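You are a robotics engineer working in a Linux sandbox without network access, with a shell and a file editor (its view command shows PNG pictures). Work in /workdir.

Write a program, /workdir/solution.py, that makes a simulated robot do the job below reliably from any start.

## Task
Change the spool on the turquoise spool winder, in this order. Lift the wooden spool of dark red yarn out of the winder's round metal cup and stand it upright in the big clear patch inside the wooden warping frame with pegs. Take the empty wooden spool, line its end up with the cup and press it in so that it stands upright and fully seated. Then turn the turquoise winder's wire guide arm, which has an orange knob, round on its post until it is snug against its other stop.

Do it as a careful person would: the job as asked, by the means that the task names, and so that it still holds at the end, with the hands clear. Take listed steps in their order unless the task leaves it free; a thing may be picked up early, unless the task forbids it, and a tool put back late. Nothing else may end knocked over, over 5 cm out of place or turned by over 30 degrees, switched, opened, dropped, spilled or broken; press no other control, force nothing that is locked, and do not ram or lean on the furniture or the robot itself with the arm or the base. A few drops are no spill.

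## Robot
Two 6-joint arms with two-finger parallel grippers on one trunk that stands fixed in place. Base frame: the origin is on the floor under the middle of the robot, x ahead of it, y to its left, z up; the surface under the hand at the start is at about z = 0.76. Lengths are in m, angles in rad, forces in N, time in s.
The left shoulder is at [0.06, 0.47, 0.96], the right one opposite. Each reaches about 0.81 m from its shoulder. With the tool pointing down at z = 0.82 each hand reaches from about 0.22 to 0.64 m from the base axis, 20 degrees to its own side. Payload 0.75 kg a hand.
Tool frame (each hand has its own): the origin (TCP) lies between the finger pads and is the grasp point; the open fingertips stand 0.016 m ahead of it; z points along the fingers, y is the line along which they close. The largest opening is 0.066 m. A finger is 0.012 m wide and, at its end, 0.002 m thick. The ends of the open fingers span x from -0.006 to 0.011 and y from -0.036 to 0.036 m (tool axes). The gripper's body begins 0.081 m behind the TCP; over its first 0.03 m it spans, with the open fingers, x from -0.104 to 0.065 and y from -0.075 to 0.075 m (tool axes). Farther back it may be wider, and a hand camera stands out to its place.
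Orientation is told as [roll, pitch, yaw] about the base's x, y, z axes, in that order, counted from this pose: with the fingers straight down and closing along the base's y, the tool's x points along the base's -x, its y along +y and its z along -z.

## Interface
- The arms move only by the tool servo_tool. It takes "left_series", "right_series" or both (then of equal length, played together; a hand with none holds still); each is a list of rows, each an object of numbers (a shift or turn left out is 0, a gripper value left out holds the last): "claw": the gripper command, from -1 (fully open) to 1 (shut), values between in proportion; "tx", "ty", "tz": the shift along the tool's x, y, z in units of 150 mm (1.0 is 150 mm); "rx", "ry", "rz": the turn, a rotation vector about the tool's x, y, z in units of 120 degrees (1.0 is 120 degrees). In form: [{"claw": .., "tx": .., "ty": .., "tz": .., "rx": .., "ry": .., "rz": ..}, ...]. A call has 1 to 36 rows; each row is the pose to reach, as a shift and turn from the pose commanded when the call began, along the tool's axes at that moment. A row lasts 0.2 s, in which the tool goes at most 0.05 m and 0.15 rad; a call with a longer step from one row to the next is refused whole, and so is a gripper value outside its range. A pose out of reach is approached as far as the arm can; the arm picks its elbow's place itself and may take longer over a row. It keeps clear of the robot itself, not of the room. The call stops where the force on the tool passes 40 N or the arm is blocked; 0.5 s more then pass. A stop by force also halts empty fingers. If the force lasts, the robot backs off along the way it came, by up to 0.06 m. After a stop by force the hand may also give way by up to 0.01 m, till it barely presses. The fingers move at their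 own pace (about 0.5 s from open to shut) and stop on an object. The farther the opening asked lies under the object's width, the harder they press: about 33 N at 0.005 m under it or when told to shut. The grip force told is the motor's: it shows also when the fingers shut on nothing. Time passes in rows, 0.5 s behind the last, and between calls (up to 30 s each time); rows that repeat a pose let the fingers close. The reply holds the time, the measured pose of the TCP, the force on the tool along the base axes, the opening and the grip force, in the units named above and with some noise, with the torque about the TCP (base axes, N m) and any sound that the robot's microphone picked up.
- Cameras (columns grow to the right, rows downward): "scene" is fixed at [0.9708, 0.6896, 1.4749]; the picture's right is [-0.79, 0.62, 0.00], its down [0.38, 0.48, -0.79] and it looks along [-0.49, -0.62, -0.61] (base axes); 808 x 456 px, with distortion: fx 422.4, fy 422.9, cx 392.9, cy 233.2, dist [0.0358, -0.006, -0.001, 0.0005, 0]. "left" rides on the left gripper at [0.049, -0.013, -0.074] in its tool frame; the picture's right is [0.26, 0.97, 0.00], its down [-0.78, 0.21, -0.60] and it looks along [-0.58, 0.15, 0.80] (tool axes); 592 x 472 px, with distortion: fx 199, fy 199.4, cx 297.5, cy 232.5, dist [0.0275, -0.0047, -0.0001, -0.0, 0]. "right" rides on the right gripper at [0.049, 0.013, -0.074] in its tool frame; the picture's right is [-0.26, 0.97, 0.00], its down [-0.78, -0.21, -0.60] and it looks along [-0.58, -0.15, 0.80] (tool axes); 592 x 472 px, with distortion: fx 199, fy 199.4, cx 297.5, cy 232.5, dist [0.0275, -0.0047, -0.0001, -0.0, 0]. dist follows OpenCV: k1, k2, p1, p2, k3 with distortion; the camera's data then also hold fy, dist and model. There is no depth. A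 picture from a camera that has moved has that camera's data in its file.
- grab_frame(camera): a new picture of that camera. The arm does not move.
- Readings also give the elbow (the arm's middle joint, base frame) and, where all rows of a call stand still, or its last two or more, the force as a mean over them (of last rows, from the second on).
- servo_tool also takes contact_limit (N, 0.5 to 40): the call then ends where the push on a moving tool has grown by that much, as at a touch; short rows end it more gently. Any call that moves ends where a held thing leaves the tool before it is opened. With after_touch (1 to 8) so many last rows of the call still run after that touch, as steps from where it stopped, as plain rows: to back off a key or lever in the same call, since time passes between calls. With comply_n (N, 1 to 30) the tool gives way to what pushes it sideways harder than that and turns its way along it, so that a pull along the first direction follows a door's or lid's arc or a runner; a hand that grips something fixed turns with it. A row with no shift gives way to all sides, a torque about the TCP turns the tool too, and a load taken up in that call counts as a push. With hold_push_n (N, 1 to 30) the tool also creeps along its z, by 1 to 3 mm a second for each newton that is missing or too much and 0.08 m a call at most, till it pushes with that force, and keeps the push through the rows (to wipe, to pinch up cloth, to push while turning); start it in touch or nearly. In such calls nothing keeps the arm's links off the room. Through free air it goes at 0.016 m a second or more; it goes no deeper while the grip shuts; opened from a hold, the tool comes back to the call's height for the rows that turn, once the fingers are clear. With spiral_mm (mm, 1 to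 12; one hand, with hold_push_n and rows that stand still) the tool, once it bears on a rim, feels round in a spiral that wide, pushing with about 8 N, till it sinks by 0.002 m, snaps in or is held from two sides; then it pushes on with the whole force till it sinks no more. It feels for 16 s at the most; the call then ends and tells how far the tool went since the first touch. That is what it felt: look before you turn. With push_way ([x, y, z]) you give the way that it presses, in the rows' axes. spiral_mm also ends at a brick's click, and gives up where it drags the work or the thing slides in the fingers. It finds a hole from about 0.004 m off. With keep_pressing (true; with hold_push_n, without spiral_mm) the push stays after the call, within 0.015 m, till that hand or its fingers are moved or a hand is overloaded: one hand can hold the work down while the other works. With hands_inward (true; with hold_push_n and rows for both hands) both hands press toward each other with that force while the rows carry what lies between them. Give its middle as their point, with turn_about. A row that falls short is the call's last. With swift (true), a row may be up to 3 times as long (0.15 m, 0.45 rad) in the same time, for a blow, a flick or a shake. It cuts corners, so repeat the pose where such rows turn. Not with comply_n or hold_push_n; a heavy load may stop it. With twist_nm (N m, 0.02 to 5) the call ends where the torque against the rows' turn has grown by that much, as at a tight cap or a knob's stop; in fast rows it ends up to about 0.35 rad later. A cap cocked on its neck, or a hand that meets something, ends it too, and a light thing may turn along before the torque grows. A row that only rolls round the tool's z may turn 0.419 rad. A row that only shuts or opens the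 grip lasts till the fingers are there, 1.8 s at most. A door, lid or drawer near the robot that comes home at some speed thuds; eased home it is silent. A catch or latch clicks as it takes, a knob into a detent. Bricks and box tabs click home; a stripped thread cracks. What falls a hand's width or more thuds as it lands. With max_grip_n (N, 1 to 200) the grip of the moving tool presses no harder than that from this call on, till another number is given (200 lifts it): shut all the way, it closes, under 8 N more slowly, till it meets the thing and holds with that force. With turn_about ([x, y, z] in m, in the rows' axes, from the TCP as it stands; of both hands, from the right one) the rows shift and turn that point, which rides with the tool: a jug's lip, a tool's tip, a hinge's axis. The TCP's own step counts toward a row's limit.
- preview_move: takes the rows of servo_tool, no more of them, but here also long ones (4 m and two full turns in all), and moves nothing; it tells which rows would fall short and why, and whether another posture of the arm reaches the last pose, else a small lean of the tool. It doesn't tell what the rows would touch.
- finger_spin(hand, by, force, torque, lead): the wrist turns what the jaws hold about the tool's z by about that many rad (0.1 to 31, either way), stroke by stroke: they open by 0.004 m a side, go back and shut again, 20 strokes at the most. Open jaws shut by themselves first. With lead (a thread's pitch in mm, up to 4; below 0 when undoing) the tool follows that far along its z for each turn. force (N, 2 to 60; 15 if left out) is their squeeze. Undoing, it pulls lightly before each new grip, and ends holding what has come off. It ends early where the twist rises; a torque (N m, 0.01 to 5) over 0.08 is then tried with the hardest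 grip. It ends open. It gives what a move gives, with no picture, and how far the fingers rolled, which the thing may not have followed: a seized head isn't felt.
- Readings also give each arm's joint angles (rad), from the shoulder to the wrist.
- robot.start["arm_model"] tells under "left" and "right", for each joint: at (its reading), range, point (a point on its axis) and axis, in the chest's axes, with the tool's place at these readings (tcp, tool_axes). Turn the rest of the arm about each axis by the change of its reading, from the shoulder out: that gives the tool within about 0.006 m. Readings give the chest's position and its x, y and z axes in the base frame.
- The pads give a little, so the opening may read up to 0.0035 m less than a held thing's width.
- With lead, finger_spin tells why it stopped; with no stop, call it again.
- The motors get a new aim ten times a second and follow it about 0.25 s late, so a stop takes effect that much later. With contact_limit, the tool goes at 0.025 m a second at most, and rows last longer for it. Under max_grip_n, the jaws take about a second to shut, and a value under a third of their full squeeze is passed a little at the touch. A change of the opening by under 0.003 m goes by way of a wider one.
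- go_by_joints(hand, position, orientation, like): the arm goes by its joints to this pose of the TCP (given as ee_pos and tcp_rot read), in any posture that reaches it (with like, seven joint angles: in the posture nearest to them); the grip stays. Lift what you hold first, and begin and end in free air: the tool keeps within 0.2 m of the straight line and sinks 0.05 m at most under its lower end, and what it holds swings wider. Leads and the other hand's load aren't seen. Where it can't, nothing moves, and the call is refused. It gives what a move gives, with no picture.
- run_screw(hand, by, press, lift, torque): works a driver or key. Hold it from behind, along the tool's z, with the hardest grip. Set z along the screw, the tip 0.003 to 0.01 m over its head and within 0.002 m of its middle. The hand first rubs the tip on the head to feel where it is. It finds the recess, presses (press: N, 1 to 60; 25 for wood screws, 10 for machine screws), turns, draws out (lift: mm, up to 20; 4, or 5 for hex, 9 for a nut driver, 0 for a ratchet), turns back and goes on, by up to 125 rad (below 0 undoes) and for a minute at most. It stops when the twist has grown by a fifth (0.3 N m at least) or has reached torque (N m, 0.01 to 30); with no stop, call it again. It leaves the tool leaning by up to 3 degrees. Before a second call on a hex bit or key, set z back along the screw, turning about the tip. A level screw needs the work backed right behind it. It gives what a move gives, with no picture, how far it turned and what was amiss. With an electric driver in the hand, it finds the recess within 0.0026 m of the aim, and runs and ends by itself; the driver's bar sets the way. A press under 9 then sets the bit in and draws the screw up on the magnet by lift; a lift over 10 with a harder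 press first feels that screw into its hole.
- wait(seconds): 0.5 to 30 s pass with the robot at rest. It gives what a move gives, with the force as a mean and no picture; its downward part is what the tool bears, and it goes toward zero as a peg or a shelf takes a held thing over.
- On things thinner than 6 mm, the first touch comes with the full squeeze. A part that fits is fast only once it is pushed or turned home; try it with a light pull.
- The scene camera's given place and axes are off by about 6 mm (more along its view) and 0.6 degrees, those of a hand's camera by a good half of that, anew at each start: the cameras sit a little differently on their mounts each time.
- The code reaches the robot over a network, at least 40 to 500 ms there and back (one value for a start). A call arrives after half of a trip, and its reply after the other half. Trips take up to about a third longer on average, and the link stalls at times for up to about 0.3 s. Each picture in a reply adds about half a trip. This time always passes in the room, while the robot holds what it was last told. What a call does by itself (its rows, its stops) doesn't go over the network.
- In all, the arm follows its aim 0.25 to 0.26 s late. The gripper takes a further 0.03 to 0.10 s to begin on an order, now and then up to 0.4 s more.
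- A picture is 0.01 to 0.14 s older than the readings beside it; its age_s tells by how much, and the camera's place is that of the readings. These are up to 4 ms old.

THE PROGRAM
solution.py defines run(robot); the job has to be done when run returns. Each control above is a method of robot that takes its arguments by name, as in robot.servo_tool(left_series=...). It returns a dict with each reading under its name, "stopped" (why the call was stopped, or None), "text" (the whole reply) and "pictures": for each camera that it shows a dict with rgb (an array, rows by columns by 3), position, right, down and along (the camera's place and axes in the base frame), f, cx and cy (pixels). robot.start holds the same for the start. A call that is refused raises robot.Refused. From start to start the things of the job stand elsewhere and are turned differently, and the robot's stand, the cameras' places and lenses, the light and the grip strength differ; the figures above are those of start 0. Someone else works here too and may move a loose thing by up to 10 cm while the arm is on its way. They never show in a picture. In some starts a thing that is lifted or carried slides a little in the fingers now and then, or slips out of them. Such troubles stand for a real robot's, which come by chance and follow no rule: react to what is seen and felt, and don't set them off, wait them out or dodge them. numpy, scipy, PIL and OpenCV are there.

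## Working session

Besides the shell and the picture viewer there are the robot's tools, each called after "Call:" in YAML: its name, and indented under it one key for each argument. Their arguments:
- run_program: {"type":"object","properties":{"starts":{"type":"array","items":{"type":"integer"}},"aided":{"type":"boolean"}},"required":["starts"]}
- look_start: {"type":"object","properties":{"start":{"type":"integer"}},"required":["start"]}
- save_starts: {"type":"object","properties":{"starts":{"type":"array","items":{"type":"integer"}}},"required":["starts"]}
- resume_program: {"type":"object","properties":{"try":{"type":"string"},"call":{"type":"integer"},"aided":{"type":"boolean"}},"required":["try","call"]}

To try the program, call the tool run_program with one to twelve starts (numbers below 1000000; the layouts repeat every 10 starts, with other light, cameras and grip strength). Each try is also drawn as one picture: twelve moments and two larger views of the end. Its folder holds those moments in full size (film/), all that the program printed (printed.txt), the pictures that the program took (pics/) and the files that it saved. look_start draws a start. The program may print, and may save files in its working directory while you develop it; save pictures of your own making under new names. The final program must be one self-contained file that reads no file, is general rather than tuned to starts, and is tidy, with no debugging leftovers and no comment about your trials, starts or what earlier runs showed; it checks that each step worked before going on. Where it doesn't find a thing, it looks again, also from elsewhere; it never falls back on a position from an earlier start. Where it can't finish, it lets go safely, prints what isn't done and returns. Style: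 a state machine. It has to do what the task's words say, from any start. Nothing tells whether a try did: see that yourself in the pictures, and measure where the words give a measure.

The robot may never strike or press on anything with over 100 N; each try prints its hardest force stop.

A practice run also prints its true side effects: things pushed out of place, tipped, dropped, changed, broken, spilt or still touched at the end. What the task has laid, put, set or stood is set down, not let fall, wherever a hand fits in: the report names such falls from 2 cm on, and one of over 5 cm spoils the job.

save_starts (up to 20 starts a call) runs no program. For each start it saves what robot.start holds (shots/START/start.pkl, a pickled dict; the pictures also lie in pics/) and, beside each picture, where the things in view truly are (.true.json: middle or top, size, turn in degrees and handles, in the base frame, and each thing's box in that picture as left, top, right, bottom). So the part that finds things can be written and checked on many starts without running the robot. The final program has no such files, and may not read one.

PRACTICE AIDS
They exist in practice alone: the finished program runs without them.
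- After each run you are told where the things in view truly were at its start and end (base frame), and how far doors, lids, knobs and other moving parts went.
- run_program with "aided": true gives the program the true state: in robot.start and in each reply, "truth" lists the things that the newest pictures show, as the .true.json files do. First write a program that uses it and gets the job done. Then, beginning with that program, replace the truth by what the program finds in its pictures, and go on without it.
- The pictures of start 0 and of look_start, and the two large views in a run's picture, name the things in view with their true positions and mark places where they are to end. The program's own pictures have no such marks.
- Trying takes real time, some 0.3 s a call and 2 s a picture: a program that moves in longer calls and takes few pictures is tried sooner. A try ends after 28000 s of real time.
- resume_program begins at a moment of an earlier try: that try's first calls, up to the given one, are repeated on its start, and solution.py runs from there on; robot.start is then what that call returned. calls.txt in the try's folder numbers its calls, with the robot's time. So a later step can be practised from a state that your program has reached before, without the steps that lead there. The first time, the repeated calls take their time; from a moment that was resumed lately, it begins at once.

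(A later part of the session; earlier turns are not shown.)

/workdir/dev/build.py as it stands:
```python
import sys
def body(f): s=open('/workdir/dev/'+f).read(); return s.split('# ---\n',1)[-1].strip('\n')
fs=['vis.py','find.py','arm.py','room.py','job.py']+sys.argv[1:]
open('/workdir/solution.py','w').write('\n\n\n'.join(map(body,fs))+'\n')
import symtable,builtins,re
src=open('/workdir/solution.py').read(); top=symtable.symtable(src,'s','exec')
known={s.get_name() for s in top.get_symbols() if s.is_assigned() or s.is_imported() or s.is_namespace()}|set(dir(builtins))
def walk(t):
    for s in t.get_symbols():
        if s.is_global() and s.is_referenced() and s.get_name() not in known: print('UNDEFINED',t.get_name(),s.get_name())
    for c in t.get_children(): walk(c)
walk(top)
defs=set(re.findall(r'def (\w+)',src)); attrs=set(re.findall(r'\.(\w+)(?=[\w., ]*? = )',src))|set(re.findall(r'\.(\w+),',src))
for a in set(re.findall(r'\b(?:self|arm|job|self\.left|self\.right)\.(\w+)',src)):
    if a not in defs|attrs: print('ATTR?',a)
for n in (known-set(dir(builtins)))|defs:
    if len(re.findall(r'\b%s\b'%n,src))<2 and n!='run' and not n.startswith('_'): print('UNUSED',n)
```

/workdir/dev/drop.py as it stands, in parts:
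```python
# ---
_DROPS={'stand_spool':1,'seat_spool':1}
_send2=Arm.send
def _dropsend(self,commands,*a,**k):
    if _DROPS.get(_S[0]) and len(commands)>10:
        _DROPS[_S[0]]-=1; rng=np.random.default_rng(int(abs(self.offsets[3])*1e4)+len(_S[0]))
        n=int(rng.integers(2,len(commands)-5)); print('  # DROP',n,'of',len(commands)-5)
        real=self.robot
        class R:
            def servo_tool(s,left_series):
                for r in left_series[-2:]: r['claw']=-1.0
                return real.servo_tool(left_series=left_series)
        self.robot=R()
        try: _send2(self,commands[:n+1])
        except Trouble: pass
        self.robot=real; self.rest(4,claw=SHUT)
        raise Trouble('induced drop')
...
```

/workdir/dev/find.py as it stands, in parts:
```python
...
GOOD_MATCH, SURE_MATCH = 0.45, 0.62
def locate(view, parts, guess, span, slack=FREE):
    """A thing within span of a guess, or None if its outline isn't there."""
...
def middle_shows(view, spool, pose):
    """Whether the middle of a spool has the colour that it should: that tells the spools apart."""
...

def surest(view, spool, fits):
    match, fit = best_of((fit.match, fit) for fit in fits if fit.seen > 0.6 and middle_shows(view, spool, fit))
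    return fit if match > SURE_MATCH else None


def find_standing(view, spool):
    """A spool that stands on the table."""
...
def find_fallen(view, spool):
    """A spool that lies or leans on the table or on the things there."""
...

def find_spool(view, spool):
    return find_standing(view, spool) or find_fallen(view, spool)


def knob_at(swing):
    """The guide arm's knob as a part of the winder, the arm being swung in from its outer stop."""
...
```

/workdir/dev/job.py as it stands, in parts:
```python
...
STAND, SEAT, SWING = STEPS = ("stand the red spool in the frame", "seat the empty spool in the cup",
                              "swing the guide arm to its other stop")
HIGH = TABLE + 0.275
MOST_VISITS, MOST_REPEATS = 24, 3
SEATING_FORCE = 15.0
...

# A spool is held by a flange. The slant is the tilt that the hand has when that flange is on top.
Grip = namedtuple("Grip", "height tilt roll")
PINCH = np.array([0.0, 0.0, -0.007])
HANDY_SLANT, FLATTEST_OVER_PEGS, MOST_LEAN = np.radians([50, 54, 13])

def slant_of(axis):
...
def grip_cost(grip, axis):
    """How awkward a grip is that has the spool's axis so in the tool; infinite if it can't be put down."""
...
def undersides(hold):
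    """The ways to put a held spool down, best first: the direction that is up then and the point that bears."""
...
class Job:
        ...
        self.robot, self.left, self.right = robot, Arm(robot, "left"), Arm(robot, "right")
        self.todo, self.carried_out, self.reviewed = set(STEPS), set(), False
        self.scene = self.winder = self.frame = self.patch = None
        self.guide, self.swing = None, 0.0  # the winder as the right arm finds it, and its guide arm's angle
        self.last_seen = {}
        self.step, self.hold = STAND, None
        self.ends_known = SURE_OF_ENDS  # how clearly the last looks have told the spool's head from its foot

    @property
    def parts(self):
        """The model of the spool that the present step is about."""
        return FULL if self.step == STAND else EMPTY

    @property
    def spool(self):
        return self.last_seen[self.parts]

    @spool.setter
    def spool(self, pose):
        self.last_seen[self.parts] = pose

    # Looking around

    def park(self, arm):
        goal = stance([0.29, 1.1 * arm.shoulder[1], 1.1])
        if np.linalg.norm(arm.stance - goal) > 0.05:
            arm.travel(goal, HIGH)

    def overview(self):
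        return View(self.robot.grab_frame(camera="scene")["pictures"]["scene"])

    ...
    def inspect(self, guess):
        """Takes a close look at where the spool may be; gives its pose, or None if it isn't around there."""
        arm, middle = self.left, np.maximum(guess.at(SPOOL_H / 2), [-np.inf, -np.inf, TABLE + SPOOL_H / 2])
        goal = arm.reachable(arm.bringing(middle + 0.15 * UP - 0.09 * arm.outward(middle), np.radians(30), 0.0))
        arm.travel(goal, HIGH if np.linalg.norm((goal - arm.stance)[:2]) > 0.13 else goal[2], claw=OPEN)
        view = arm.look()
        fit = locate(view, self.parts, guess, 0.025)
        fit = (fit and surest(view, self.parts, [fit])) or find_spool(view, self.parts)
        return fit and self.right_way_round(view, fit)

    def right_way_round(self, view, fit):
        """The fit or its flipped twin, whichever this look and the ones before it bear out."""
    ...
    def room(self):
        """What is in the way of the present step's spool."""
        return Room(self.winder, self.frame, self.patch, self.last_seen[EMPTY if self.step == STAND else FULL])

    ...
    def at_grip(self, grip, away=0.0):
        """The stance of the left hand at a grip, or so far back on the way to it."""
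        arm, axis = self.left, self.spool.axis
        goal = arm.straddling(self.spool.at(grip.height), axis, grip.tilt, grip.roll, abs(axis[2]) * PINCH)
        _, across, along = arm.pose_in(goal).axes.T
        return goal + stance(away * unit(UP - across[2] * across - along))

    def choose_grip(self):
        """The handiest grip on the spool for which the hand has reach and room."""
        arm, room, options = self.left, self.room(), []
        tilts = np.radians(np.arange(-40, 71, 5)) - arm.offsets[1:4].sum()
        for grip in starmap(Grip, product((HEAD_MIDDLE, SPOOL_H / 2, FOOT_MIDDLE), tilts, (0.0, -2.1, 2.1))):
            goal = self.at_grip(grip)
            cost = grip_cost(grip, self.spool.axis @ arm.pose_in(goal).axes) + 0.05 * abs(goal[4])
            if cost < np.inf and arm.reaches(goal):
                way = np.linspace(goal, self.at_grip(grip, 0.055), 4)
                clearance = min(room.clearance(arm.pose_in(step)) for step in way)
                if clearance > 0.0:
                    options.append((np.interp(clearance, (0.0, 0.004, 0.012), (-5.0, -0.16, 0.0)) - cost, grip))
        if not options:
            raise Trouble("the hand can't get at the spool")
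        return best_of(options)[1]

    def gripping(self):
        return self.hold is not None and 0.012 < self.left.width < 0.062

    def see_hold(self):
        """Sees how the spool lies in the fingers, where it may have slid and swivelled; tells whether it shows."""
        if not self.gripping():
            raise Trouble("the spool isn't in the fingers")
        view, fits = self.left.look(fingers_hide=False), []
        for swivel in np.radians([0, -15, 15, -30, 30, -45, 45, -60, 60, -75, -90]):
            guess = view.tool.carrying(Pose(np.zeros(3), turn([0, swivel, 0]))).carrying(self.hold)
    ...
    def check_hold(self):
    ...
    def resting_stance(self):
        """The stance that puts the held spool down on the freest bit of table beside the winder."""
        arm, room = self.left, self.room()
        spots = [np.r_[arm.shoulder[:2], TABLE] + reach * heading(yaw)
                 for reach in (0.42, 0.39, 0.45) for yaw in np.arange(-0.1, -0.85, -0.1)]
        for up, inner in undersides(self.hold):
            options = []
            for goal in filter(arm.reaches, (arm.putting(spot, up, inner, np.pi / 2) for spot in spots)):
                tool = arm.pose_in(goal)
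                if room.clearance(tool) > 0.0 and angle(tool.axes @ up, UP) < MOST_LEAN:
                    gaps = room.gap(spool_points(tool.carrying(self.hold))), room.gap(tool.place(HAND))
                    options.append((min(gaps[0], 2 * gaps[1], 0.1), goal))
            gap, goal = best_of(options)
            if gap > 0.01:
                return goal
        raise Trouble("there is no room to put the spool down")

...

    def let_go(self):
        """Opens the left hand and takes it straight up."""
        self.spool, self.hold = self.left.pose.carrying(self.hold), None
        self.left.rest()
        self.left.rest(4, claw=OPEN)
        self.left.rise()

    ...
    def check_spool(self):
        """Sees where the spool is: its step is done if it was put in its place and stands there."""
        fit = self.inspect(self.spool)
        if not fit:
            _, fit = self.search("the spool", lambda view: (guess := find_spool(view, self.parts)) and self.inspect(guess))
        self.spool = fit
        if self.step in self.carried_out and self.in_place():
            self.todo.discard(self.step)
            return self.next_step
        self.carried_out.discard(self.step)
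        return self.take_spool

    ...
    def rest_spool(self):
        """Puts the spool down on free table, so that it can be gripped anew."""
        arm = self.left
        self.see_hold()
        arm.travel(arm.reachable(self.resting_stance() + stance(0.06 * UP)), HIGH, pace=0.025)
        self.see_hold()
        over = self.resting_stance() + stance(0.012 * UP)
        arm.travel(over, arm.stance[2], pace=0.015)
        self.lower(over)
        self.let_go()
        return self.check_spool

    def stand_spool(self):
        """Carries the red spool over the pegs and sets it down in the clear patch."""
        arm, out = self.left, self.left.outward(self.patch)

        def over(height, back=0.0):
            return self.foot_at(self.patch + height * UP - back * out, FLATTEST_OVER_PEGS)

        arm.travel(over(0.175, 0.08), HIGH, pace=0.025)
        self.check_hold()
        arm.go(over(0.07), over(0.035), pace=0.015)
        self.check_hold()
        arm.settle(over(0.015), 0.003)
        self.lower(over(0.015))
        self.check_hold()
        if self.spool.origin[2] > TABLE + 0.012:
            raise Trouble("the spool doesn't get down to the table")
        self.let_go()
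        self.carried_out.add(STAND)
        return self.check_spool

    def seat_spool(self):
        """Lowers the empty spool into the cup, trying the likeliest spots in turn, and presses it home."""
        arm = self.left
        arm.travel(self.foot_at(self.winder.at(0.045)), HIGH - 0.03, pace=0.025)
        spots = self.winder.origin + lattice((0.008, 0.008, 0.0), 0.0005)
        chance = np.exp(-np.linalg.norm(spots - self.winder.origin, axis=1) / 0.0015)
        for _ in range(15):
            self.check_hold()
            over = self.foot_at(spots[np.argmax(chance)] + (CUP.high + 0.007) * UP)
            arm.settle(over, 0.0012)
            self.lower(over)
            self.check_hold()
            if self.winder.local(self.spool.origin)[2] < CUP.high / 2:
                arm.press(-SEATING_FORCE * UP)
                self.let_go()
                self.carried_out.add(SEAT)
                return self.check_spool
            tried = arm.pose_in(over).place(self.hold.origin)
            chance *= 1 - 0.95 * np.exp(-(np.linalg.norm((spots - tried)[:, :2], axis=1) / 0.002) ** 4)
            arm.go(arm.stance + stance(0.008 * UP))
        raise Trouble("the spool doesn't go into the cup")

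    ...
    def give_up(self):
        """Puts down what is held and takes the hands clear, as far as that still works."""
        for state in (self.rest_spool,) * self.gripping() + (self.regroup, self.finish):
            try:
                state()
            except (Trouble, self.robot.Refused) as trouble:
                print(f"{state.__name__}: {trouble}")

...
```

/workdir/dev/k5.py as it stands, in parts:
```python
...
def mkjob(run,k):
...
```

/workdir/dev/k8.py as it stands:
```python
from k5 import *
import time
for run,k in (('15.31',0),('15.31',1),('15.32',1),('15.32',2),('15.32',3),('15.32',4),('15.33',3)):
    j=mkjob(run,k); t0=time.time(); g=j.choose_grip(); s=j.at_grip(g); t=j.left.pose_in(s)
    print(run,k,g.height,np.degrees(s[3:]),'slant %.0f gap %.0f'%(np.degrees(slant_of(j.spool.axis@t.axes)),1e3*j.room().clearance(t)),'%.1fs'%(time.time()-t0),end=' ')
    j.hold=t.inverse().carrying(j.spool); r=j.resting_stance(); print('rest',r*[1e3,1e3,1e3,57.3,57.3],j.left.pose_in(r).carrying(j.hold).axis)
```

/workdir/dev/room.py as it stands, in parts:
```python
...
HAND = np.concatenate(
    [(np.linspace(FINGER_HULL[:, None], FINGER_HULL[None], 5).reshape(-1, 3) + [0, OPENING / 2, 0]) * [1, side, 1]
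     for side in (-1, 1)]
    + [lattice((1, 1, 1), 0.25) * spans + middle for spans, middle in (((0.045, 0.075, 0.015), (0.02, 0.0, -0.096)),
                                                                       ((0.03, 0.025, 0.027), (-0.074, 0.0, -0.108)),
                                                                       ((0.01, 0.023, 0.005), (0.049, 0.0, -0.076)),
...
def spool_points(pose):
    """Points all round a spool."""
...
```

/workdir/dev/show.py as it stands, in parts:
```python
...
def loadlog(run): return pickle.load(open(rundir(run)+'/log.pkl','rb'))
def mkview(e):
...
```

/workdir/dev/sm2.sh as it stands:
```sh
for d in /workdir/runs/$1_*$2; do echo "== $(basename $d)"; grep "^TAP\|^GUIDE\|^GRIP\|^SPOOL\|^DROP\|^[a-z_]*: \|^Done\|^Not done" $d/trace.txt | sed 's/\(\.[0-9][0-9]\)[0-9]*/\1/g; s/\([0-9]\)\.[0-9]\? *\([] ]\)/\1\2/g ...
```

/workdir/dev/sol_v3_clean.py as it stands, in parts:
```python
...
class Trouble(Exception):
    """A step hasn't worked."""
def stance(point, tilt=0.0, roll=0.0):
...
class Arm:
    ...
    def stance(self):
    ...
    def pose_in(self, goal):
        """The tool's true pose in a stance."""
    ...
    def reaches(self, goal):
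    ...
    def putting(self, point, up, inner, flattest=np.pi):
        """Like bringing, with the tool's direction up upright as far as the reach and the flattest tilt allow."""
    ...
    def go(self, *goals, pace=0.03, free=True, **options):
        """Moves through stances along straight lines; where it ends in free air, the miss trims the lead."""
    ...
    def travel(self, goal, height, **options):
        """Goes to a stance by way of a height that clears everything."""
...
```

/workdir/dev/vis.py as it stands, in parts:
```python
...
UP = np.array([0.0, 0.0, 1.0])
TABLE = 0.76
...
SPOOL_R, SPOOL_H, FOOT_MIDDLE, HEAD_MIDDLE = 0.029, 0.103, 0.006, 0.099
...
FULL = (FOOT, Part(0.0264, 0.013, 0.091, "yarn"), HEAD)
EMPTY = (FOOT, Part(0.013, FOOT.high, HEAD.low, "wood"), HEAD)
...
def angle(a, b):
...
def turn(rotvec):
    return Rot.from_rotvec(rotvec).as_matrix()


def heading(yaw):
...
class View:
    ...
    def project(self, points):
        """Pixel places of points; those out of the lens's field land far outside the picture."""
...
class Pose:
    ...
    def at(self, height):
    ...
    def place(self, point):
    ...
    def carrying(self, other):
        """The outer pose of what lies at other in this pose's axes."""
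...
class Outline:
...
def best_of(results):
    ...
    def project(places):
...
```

View /tmp/z.png

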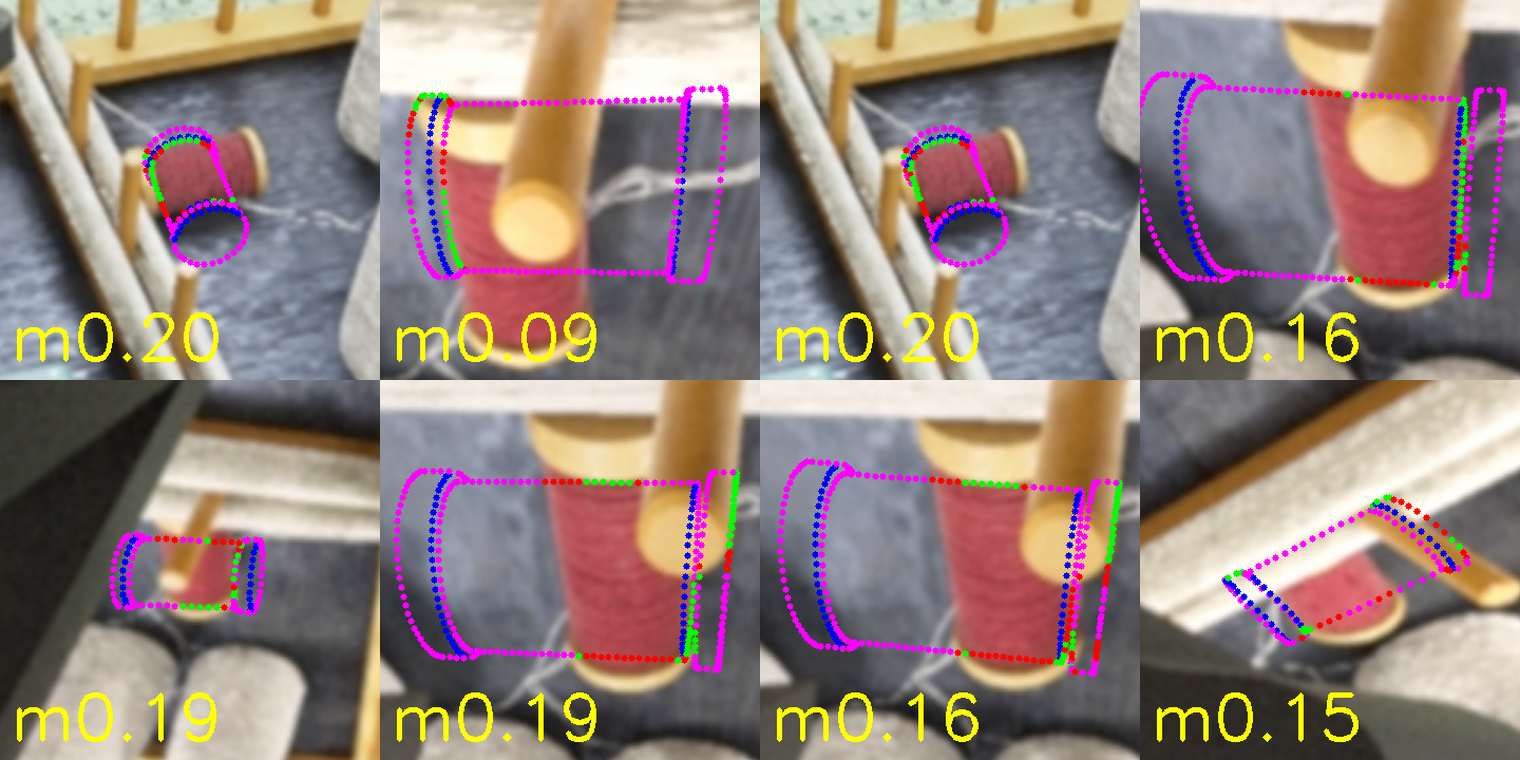

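```bash
cd /workdir/dev && export OMP_NUM_THREADS=1; python3 - <<'E'
s=open('vis.py').read()
s=s.replace("    return Rot.from_rotvec(rotvec).as_matrix()","    return cv2.Rodrigues(np.array(rotvec, float))[0]")
open('vis.py','w').write(s)
s=open('job.py').read()
def rep(a,b):
    global s
    assert a in s,a
    s=s.replace(a,b)
rep('''# A spool is held by a flange. The slant is the tilt that the hand has when that flange is on top.
Grip = namedtuple("Grip", "height tilt roll")
PINCH = np.array([0.0, 0.0, -0.007])
''','''# A grip is a height on the spool, the hand's tilt and roll, and how far out towards the fingertips the spool sits.
# Its slant is the tilt that the hand has when the spool is upright.
Grip = namedtuple("Grip", "height tilt roll out")
PINCH = -0.007
''')
rep("grip.tilt, grip.roll, abs(axis[2]) * PINCH)","grip.tilt, grip.roll, pinch)")
rep('''        arm, axis = self.left, self.spool.axis
''','''        arm, axis = self.left, self.spool.axis
        pinch = [0.0, 0.0, abs(axis[2]) * PINCH + grip.out]
''')
old=s[s.index("        arm, room, options = self.left, self.room(), []"):s.index("    def gripping")]
rep(old,'''        arm, room, options = self.left, self.room(), []
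        heights = HEAD_MIDDLE, SPOOL_H / 2, FOOT_MIDDLE
        tilts = np.radians(np.arange(-40, 71, 5)) - arm.offsets[1:4].sum()
        for grip in starmap(Grip, product(heights, tilts, (0.0, -2.1, 2.1), (0.0, 0.008))):
            goal = self.at_grip(grip)
            cost = grip_cost(grip, self.spool.axis @ arm.pose_in(goal).axes) + 0.05 * abs(goal[4]) + 100 * grip.out
            if cost < min(options, default=[np.inf])[0] and arm.reaches(goal):
                way = np.linspace(goal, self.at_grip(grip, 0.055), 4)
                clearance = min(room.clearance(arm.pose_in(step)) for step in way)
                if clearance > 0.0:
                    options.append((cost + np.interp(clearance, (0.0, 0.004, 0.012), (5.0, 0.16, 0.0)), grip))
        if not options:
            raise Trouble("the hand can't get at the spool")
        return min(options)[1]

''')
old=s[s.index("        arm, room = self.left, self.room()\n        spots"):s.index("    def let_go")]
rep(old,'''        arm, room, options = self.left, self.room(), []
        spots = [np.r_[arm.shoulder[:2], TABLE] + reach * heading(yaw)
                 for reach in (0.33, 0.37, 0.41, 0.45) for yaw in np.arange(-0.1, -0.85, -0.1)]
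        for rank, (up, inner) in enumerate(undersides(self.hold)):
            for goal in filter(arm.reaches, (arm.putting(spot, up, inner, np.pi / 2) for spot in spots)):
                tool = arm.pose_in(goal)
                if room.clearance(tool) > -0.012 * rank and angle(tool.axes @ up, UP) < MOST_LEAN:
                    gap = min(room.gap(spool_points(tool.carrying(self.hold))), 2 * room.gap(tool.place(HAND)))
                    options.append(((gap > 0.01, -rank, gap), goal))
        if not options:
            raise Trouble("there is no room to put the spool down")
        return best_of(options)[1]

    def lower(self, goal):
        """Goes down from a stance in short steps till something bears the spool."""
        for drop in np.arange(0.005, goal[2] - TABLE + 0.005, 0.005):
            step = goal - stance(drop * UP)
            self.left.go(step, free=False)
            if self.left.stance[2] - step[2] > 0.0055 or not self.gripping():
                return
        raise Trouble("nothing bears the spool")

''')
rep('''        fit = locate(view, self.parts, guess, 0.025)
        fit = (fit and surest(view, self.parts, [fit])) or find_spool(view, self.parts)
        return fit and self.right_way_round(view, fit)
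''','''        near = [locate(view, self.parts, guess, 0.025)]
        fit = surest(view, self.parts, near) or self.spot(view) or surest(view, self.parts, near, GOOD_MATCH)
        return fit and self.right_way_round(view, fit)

    def spot(self, view):
        """The spool wherever a view shows it, unless that is the other spool's place."""
        fit = find_standing(view, self.parts) or find_fallen(view, self.parts)
        return fit if fit and np.linalg.norm(fit.at(SPOOL_H / 2) - self.other.at(SPOOL_H / 2)) > 0.045 else None
''')
rep('''self.last_seen[EMPTY if self.step == STAND else FULL])''','''self.other)''')
rep('''    # Looking around
''','''    @property
    def other(self):
        return self.last_seen[EMPTY if self.step == STAND else FULL]

    # Looking around
''')
rep("(guess := find_spool(view, self.parts))","(guess := self.spot(view))")
rep('''        arm.travel(over(0.175, 0.08), HIGH, pace=0.025)
        self.check_hold()
        arm.go(over(0.07)''','''        arm.travel(over(0.13, 0.25), CARRYING, pace=0.025)
        self.check_hold()
        arm.go(over(0.175, 0.2), over(0.175, 0.08), pace=0.025)
        self.check_hold()
        arm.go(over(0.07)''')
rep("self.winder.at(0.045)), HIGH - 0.03, pace","self.winder.at(0.045)), CARRYING, pace")
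rep("HIGH = TABLE + 0.275\n","CARRYING, HIGH = TABLE + 0.225, TABLE + 0.275\n")
rep('''        for state in (self.rest_spool,) * self.gripping() + (self.regroup, self.finish):
            try:
                state()
''','''        for state in (self.rest_spool, self.leave_spool, self.regroup, self.finish):
            try:
                if self.gripping() or state in (self.regroup, self.finish):
                    state()
''')
rep('''    def stand_spool(self):''','''    def leave_spool(self):
        """Puts the spool down on whatever is under it."""
        self.lower(self.left.stance)
        self.let_go()
        return self.check_spool

    def stand_spool(self):''')
open('job.py','w').write(s)
s=open('find.py').read()
rep('''def surest(view, spool, fits):
    match, fit = best_of((fit.match, fit) for fit in fits if fit.seen > 0.6 and middle_shows(view, spool, fit))
    return fit if match > SURE_MATCH else None''','''def surest(view, spool, fits, least=SURE_MATCH):
    """The best of some fits of a spool, if it is well in view and matches well enough."""
    match, fit = best_of((fit.match, fit) for fit in fits if fit and fit.seen > 0.6 and middle_shows(view, spool, fit))
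    return fit if match > least else None''')
rep('''def find_spool(view, spool):
    return find_standing(view, spool) or find_fallen(view, spool)


''','')
open('find.py','w').write(s)
E
sed -i "s/('15.33',3))/('15.33',3),('20.32',2),('20.35',1),('20.37',1),('20.37',2))/" k8.py; python3 k8.py 2>&1 | tail -14
```

```text
15.31 0 0.099 [48.8 -2.6] slant 49 gap 60 1.9s rest [392.3 441.4 851.2  47.4  -0.3] [0. 0. 1.]
15.31 1 0.0515 [-11.2 -18.6] slant -98 gap 4 6.7s rest [383.9 428.8 789.   -9.4  15.6] [-0.9  0.4  0. ]
15.32 1 0.099 [ -1.3 155.8] slant 90 gap 5 2.6s rest [468.8 435.4 853.8  88.4  -1. ] [0. 0. 1.]
15.32 2 0.099 [  38.7 -159.8] slant 49 gap 13 2.3s rest [386.6 439.8 855.1  47.5  -3.3] [0. 0. 1.]
15.32 3 0.099 [53.7 -2.8] slant 52 gap 72 1.9s rest [392.  439.9 850.8  50.7  -2.6] [0. 0. 1.]
15.32 4 0.099 [48.7 -2.7] slant 50 gap 21 2.0s rest [404.6 327.  850.6  48.7  -2.9] [0. 0. 1.]
15.33 3 0.099 [22.5 75.6] slant 54 gap 13 4.1s rest [397.6 434.1 863.8  56.1   1.6] [0. 0. 1.]
Traceback (most recent call last):
  File "/workdir/dev/k8.py", line 4, in <module>
    j=mkjob(run,k); t0=time.time(); g=j.choose_grip(); s=j.at_grip(g); t=j.left.pose_in(s)
                                      ~~~~~~~~~~~~~^^
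  File "/workdir/dev/job.py", line 174, in choose_grip
    raise Trouble("the hand can't get at the spool")
arm.Trouble: the hand can't get at the spool
```

```bash
cd /workdir/dev && export OMP_NUM_THREADS=1; python3 - <<'E'
s=open('job.py').read()
def rep(a,b):
    global s
    assert a in s,a
    s=s.replace(a,b)
rep('''                if room.clearance(tool) > -0.012 * rank and angle(tool.axes @ up, UP) < MOST_LEAN:''','''                clearance = room.clearance(tool)
                if clearance > -0.012 and angle(tool.axes @ up, UP) < MOST_LEAN:''')
rep("((gap > 0.01, -rank, gap), goal)","((gap > 0.01, clearance > 0.0, -rank, gap), goal)")
rep('''        arm.travel(over, arm.stance[2], pace=0.015)
''','''        if np.linalg.norm((over - arm.stance)[:2]) > 0.05:
            return self.rest_spool
        arm.travel(over, arm.stance[2], pace=0.015)
''')
open('job.py','w').write(s)
E
cat > k12.py <<'E'
from k5 import *
j=mkjob(sys.argv[1],int(sys.argv[2])); room=j.room()
for arm in (j.left,j.right):
    j.left=arm; res=[]
    for g in starmap(Grip,product((HEAD_MIDDLE,SPOOL_H/2,FOOT_MIDDLE),np.radians(np.arange(-40,71,5))-arm.offsets[1:4].sum(),(0,-2.1,2.1),(0,0.008))):
        goal=j.at_grip(g); tool=arm.pose_in(goal)
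        if not arm.reaches(goal): continue
        pts=tool.place(HAND); w=[]
        for name,(pose,blocks) in zip('RWFS',room.things):
            local,blocks=pose.local(pts)[:,None],np.array(blocks)
            d=np.maximum(np.max(np.abs(local[...,:2]-blocks[:,:2])-blocks[:,2:4],-1),local[...,2]-blocks[:,4]); i,b=np.unravel_index(d.argmin(),d.shape); w.append((d.min(),name+str(b),HAND[i]*1e3))
        w=min(w,key=lambda x:x[0]); res.append((w[0],'h%.0f o%.0f t%.0f r%.0f slant %.0f cost %.1f gap %.0f %s %s'%(g.height*1e3,g.out*1e3,*np.degrees(goal[3:]),np.degrees(slant_of(j.spool.axis@tool.axes)),grip_cost(g,j.spool.axis@tool.axes),w[0]*1e3,w[1],w[2])))
    print(arm.side); [print(' ',r) for _,r in sorted(set(res),reverse=True)[:6]]
E
python3 k12.py 20.32 2; python3 - <<'E'
import sys; sys.path.insert(0,'/workdir/dev')
from k5 import *
L=loadlog('20.32'); e=[e for e in L if 'job' in e][2]; v=mkview(e); j=mkjob('20.32',2); k=2
im=cv2.resize(np.asarray(e['pic']['rgb']),None,fx=k,fy=k,interpolation=cv2.INTER_CUBIC).copy()
for pose,blocks in j.room().things[1:3]:
    for x,y,a,b,h in blocks:
        c=np.array([pose.place([x+s*a,y+t*b,h]) for s,t in ((1,1),(1,-1),(-1,-1),(-1,1),(1,1))]); pts=np.concatenate([np.linspace(c[i],c[i+1],60) for i in range(4)])
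        for u in v.project(pts):
            if abs(u).max()<1000: cv2.circle(im,tuple((u*k).astype(int).tolist()),1,(255,0,255),-1)
cv2.imwrite('/tmp/z.png',im[:640,100:1100,::-1])
E
```

```text
left
  h6 o8 t29 r-127 slant -107 cost 3.2 gap -2 W0 [ 4.2 36.5  2.9]
  h6 o8 t24 r-128 slant -104 cost 3.2 gap -3 W0 [ 9.8 33.1 13.4]
  h6 o8 t19 r-129 slant -100 cost 3.2 gap -4 W0 [ 9.8 33.1 13.4]
  h52 o8 t29 r-130 slant -108 cost 3.2 gap -4 W0 [ 9.8 33.1 13.4]
  h52 o8 t24 r49 slant 105 cost 3.2 gap -4 W0 [ 11.8 -37.3   3.5]
  h52 o8 t24 r49 slant 105 cost 3.2 gap -4 W0 [ 11.8 -37.3   3.5]
right
  h99 o8 t35 r130 slant 65 cost 0.3 gap -5 W0 [  9.8 -33.1  13.4]
  h52 o8 t40 r131 slant 61 cost inf gap -5 W0 [ -4.  -33.    1.6]
  h99 o8 t40 r128 slant 62 cost 0.2 gap -5 W0 [ -4.  -33.    1.6]
  h99 o8 t30 r131 slant 68 cost 0.3 gap -5 W0 [  9.8 -33.1  13.4]
  h99 o8 t30 r-49 slant -68 cost 3.3 gap -6 W0 [11.8 37.3  3.5]
  h99 o8 t30 r-49 slant -68 cost 3.3 gap -6 W0 [11.8 37.3  3.5]
```

View /tmp/z.png

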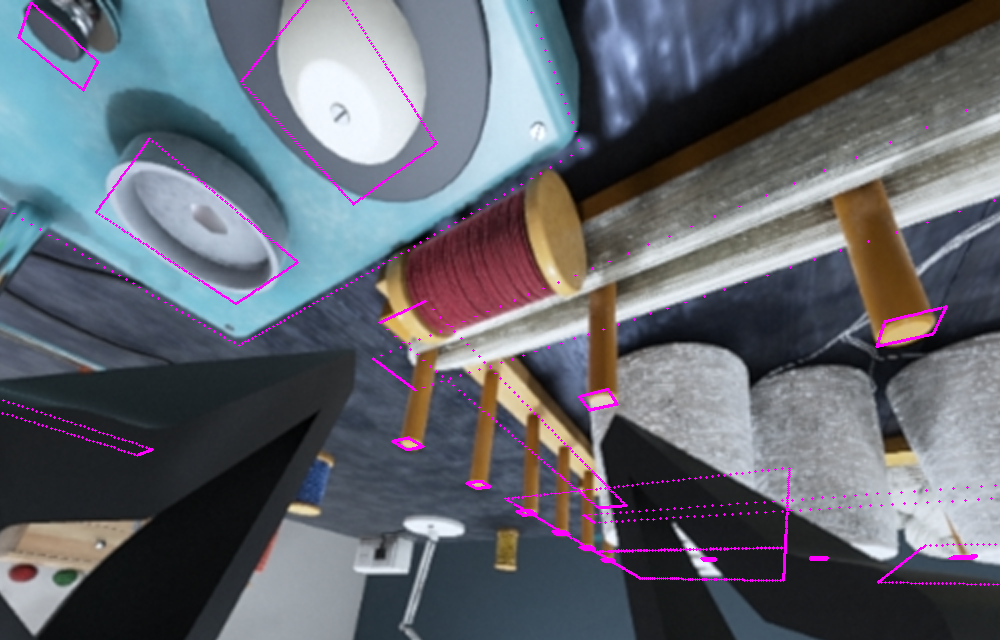

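```bash
cd /workdir/dev && export OMP_NUM_THREADS=1; python3 - <<'E'
s=open('job.py').read()
def rep(a,b):
    global s
    assert a in s,a
    s=s.replace(a,b)
rep('''                if clearance > 0.0:
                    options.append((cost + np.interp(clearance, (0.0, 0.004, 0.012), (5.0, 0.16, 0.0)), grip))''','''                if clearance > -0.004:
                    options.append((cost + np.interp(clearance, (-0.004, 0.004, 0.012), (10.0, 0.16, 0.0)), grip))''')
open('job.py','w').write(s)
E
python3 k8.py 2>&1 | tail -4; python3 build.py dbg.py drop.py
```

```text
20.32 2 0.006 [  28.8 -126.9] slant -107 gap -2 6.4s rest [413.6 348.5 796.5 -17.6   3.1] [-0.9  0.4  0. ]
20.35 1 0.006 [11.8  3.7] slant 101 gap 11 2.4s rest [350.1 309.7 788.6  13.   -2.6] [ 0.9 -0.5  0. ]
20.37 1 0.006 [  0.9 139.8] slant 89 gap 12 7.7s rest [341.9 411.5 789.    0.2   0.2] [ 1.  -0.2 -0. ]
20.37 2 0.0515 [ 0.9 -2.5] slant 90 gap 14 4.2s rest [386.1 400.8 789.    0.9  -2.3] [ 1.  -0.2  0. ]
ATTR? _goal
```

Call:
run_program:
  starts: [38]
  aided: true

```text
start 38: the program ran to its end; ended at 345 s after 140 calls; force stops 0; side effects: none; picture: runs/021_start38/film.png
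truly, at the start (base frame, m): full spool middle [0.43, -0.13, 0.887], turned -90.0 degrees; space inside the warping board top [0.7, 0.27, 0.76], turned -90.0 degrees; empty spool middle [0.374, 0.156, 0.811], turned 177.0 degrees; spool winder chuck top [0.43, -0.13, 0.836], turned -90.0 degrees; spool winder guide arm middle [0.405, -0.235, 0.89], turned to 0.0 degrees (shut 0.0, open 75.0); spool winder run key middle [0.32, -0.17, 0.824], slid to -0.0 (shut 0.0, open 0.002); spool winder chuck middle [0.43, -0.13, 0.835], turned to -0.0 degrees (shut 0.0, open 360.0); counter zero key middle [0.32, -0.105, 0.824], slid to -0.0 (shut 0.0, open 0.002); spool winder middle [0.39, -0.1, 0.808], turned -90.0 degrees; spool winder cord middle [0.429, -0.408, 0.769]; spool winder plug middle [0.573, -0.47, 0.78], turned -88.0 degrees; taut yarn hank middle [0.576, 0.15, 0.813], turned -90.0 degrees
truly, at the end (base frame, m): full spool middle [0.712, 0.271, 0.812], turned 127.0 degrees; empty spool middle [0.431, -0.13, 0.887], turned 164.0 degrees; spool winder chuck top [0.43, -0.13, 0.836], turned -90.0 degrees; spool winder guide arm middle [0.405, -0.235, 0.89], turned to 0.0 degrees (shut 0.0, open 75.0); spool winder cord middle [0.429, -0.408, 0.769]; spool winder plug middle [0.573, -0.47, 0.78], turned -88.0 degrees; spool winder run key middle [0.32, -0.17, 0.824], slid to -0.0 (shut 0.0, open 0.002)
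truly, parts that move: spool winder guide arm turns from 0 (shut) to 75 (open) degrees: 0 at the start, 0 to 0 on the way, 0 at the end; spool winder run key slides from 0 (shut) to 2 (open) mm: -0 at the start, -0 to -0 on the way, -0 at the end; spool winder chuck turns from 0 (shut) to 360 (open) degrees: -0 at the start, -0.3 to 1.9 on the way, -0.3 at the end; counter zero key slides from 0 (shut) to 2 (open) mm: -0 at the start, -0 to -0 on the way, -0 at the end
stand_spool: induced drop
rest_spool: stopped in row 10 (left hand): the held thing left the tool; the commanded pose is now the measured one
seat_spool: induced drop
Done.
```

```bash
cd /workdir/dev && ls -d ../runs/*start38; sh sm2.sh 021
```

```text
../runs/021_start38
== 021_start38
SPOOL [435 -134 887] lean 1 to 126 m0.83;GRIP head t47 r3 slant 49 gap 61;DROP 10 of 22;stand_spool: induced drop;SPOOL [456 159 790] lean 87 to -101 m0.69;GRIP foot t-8 r69 slant 87 gap 8;rest_spool: stopped in row 10 (left hand): the held thing le;SPOOL [459 218 811] lean 0 to -55 m0.80;GRIP head t-33 r-172 slant 29 gap 14;TAP [391 402 760] gap 69;SPOOL [384 404 811] lean 0 to -60 m0.85;GRIP head t47 r1 slant 50 gap 51;TAP [721 261 759] gap 1;SPOOL [380 153 811] lean 0 to -74 m0.99;GRIP head t47 r2 slant 50 gap 41;DROP 12 of 18;seat_spool: induced drop;SPOOL [382 30 875] lean 8 to 136 m0.99;GRIP head t57 r3 slant 52 gap 48;TAP [437 -137 836] gap 59;Done.;
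```

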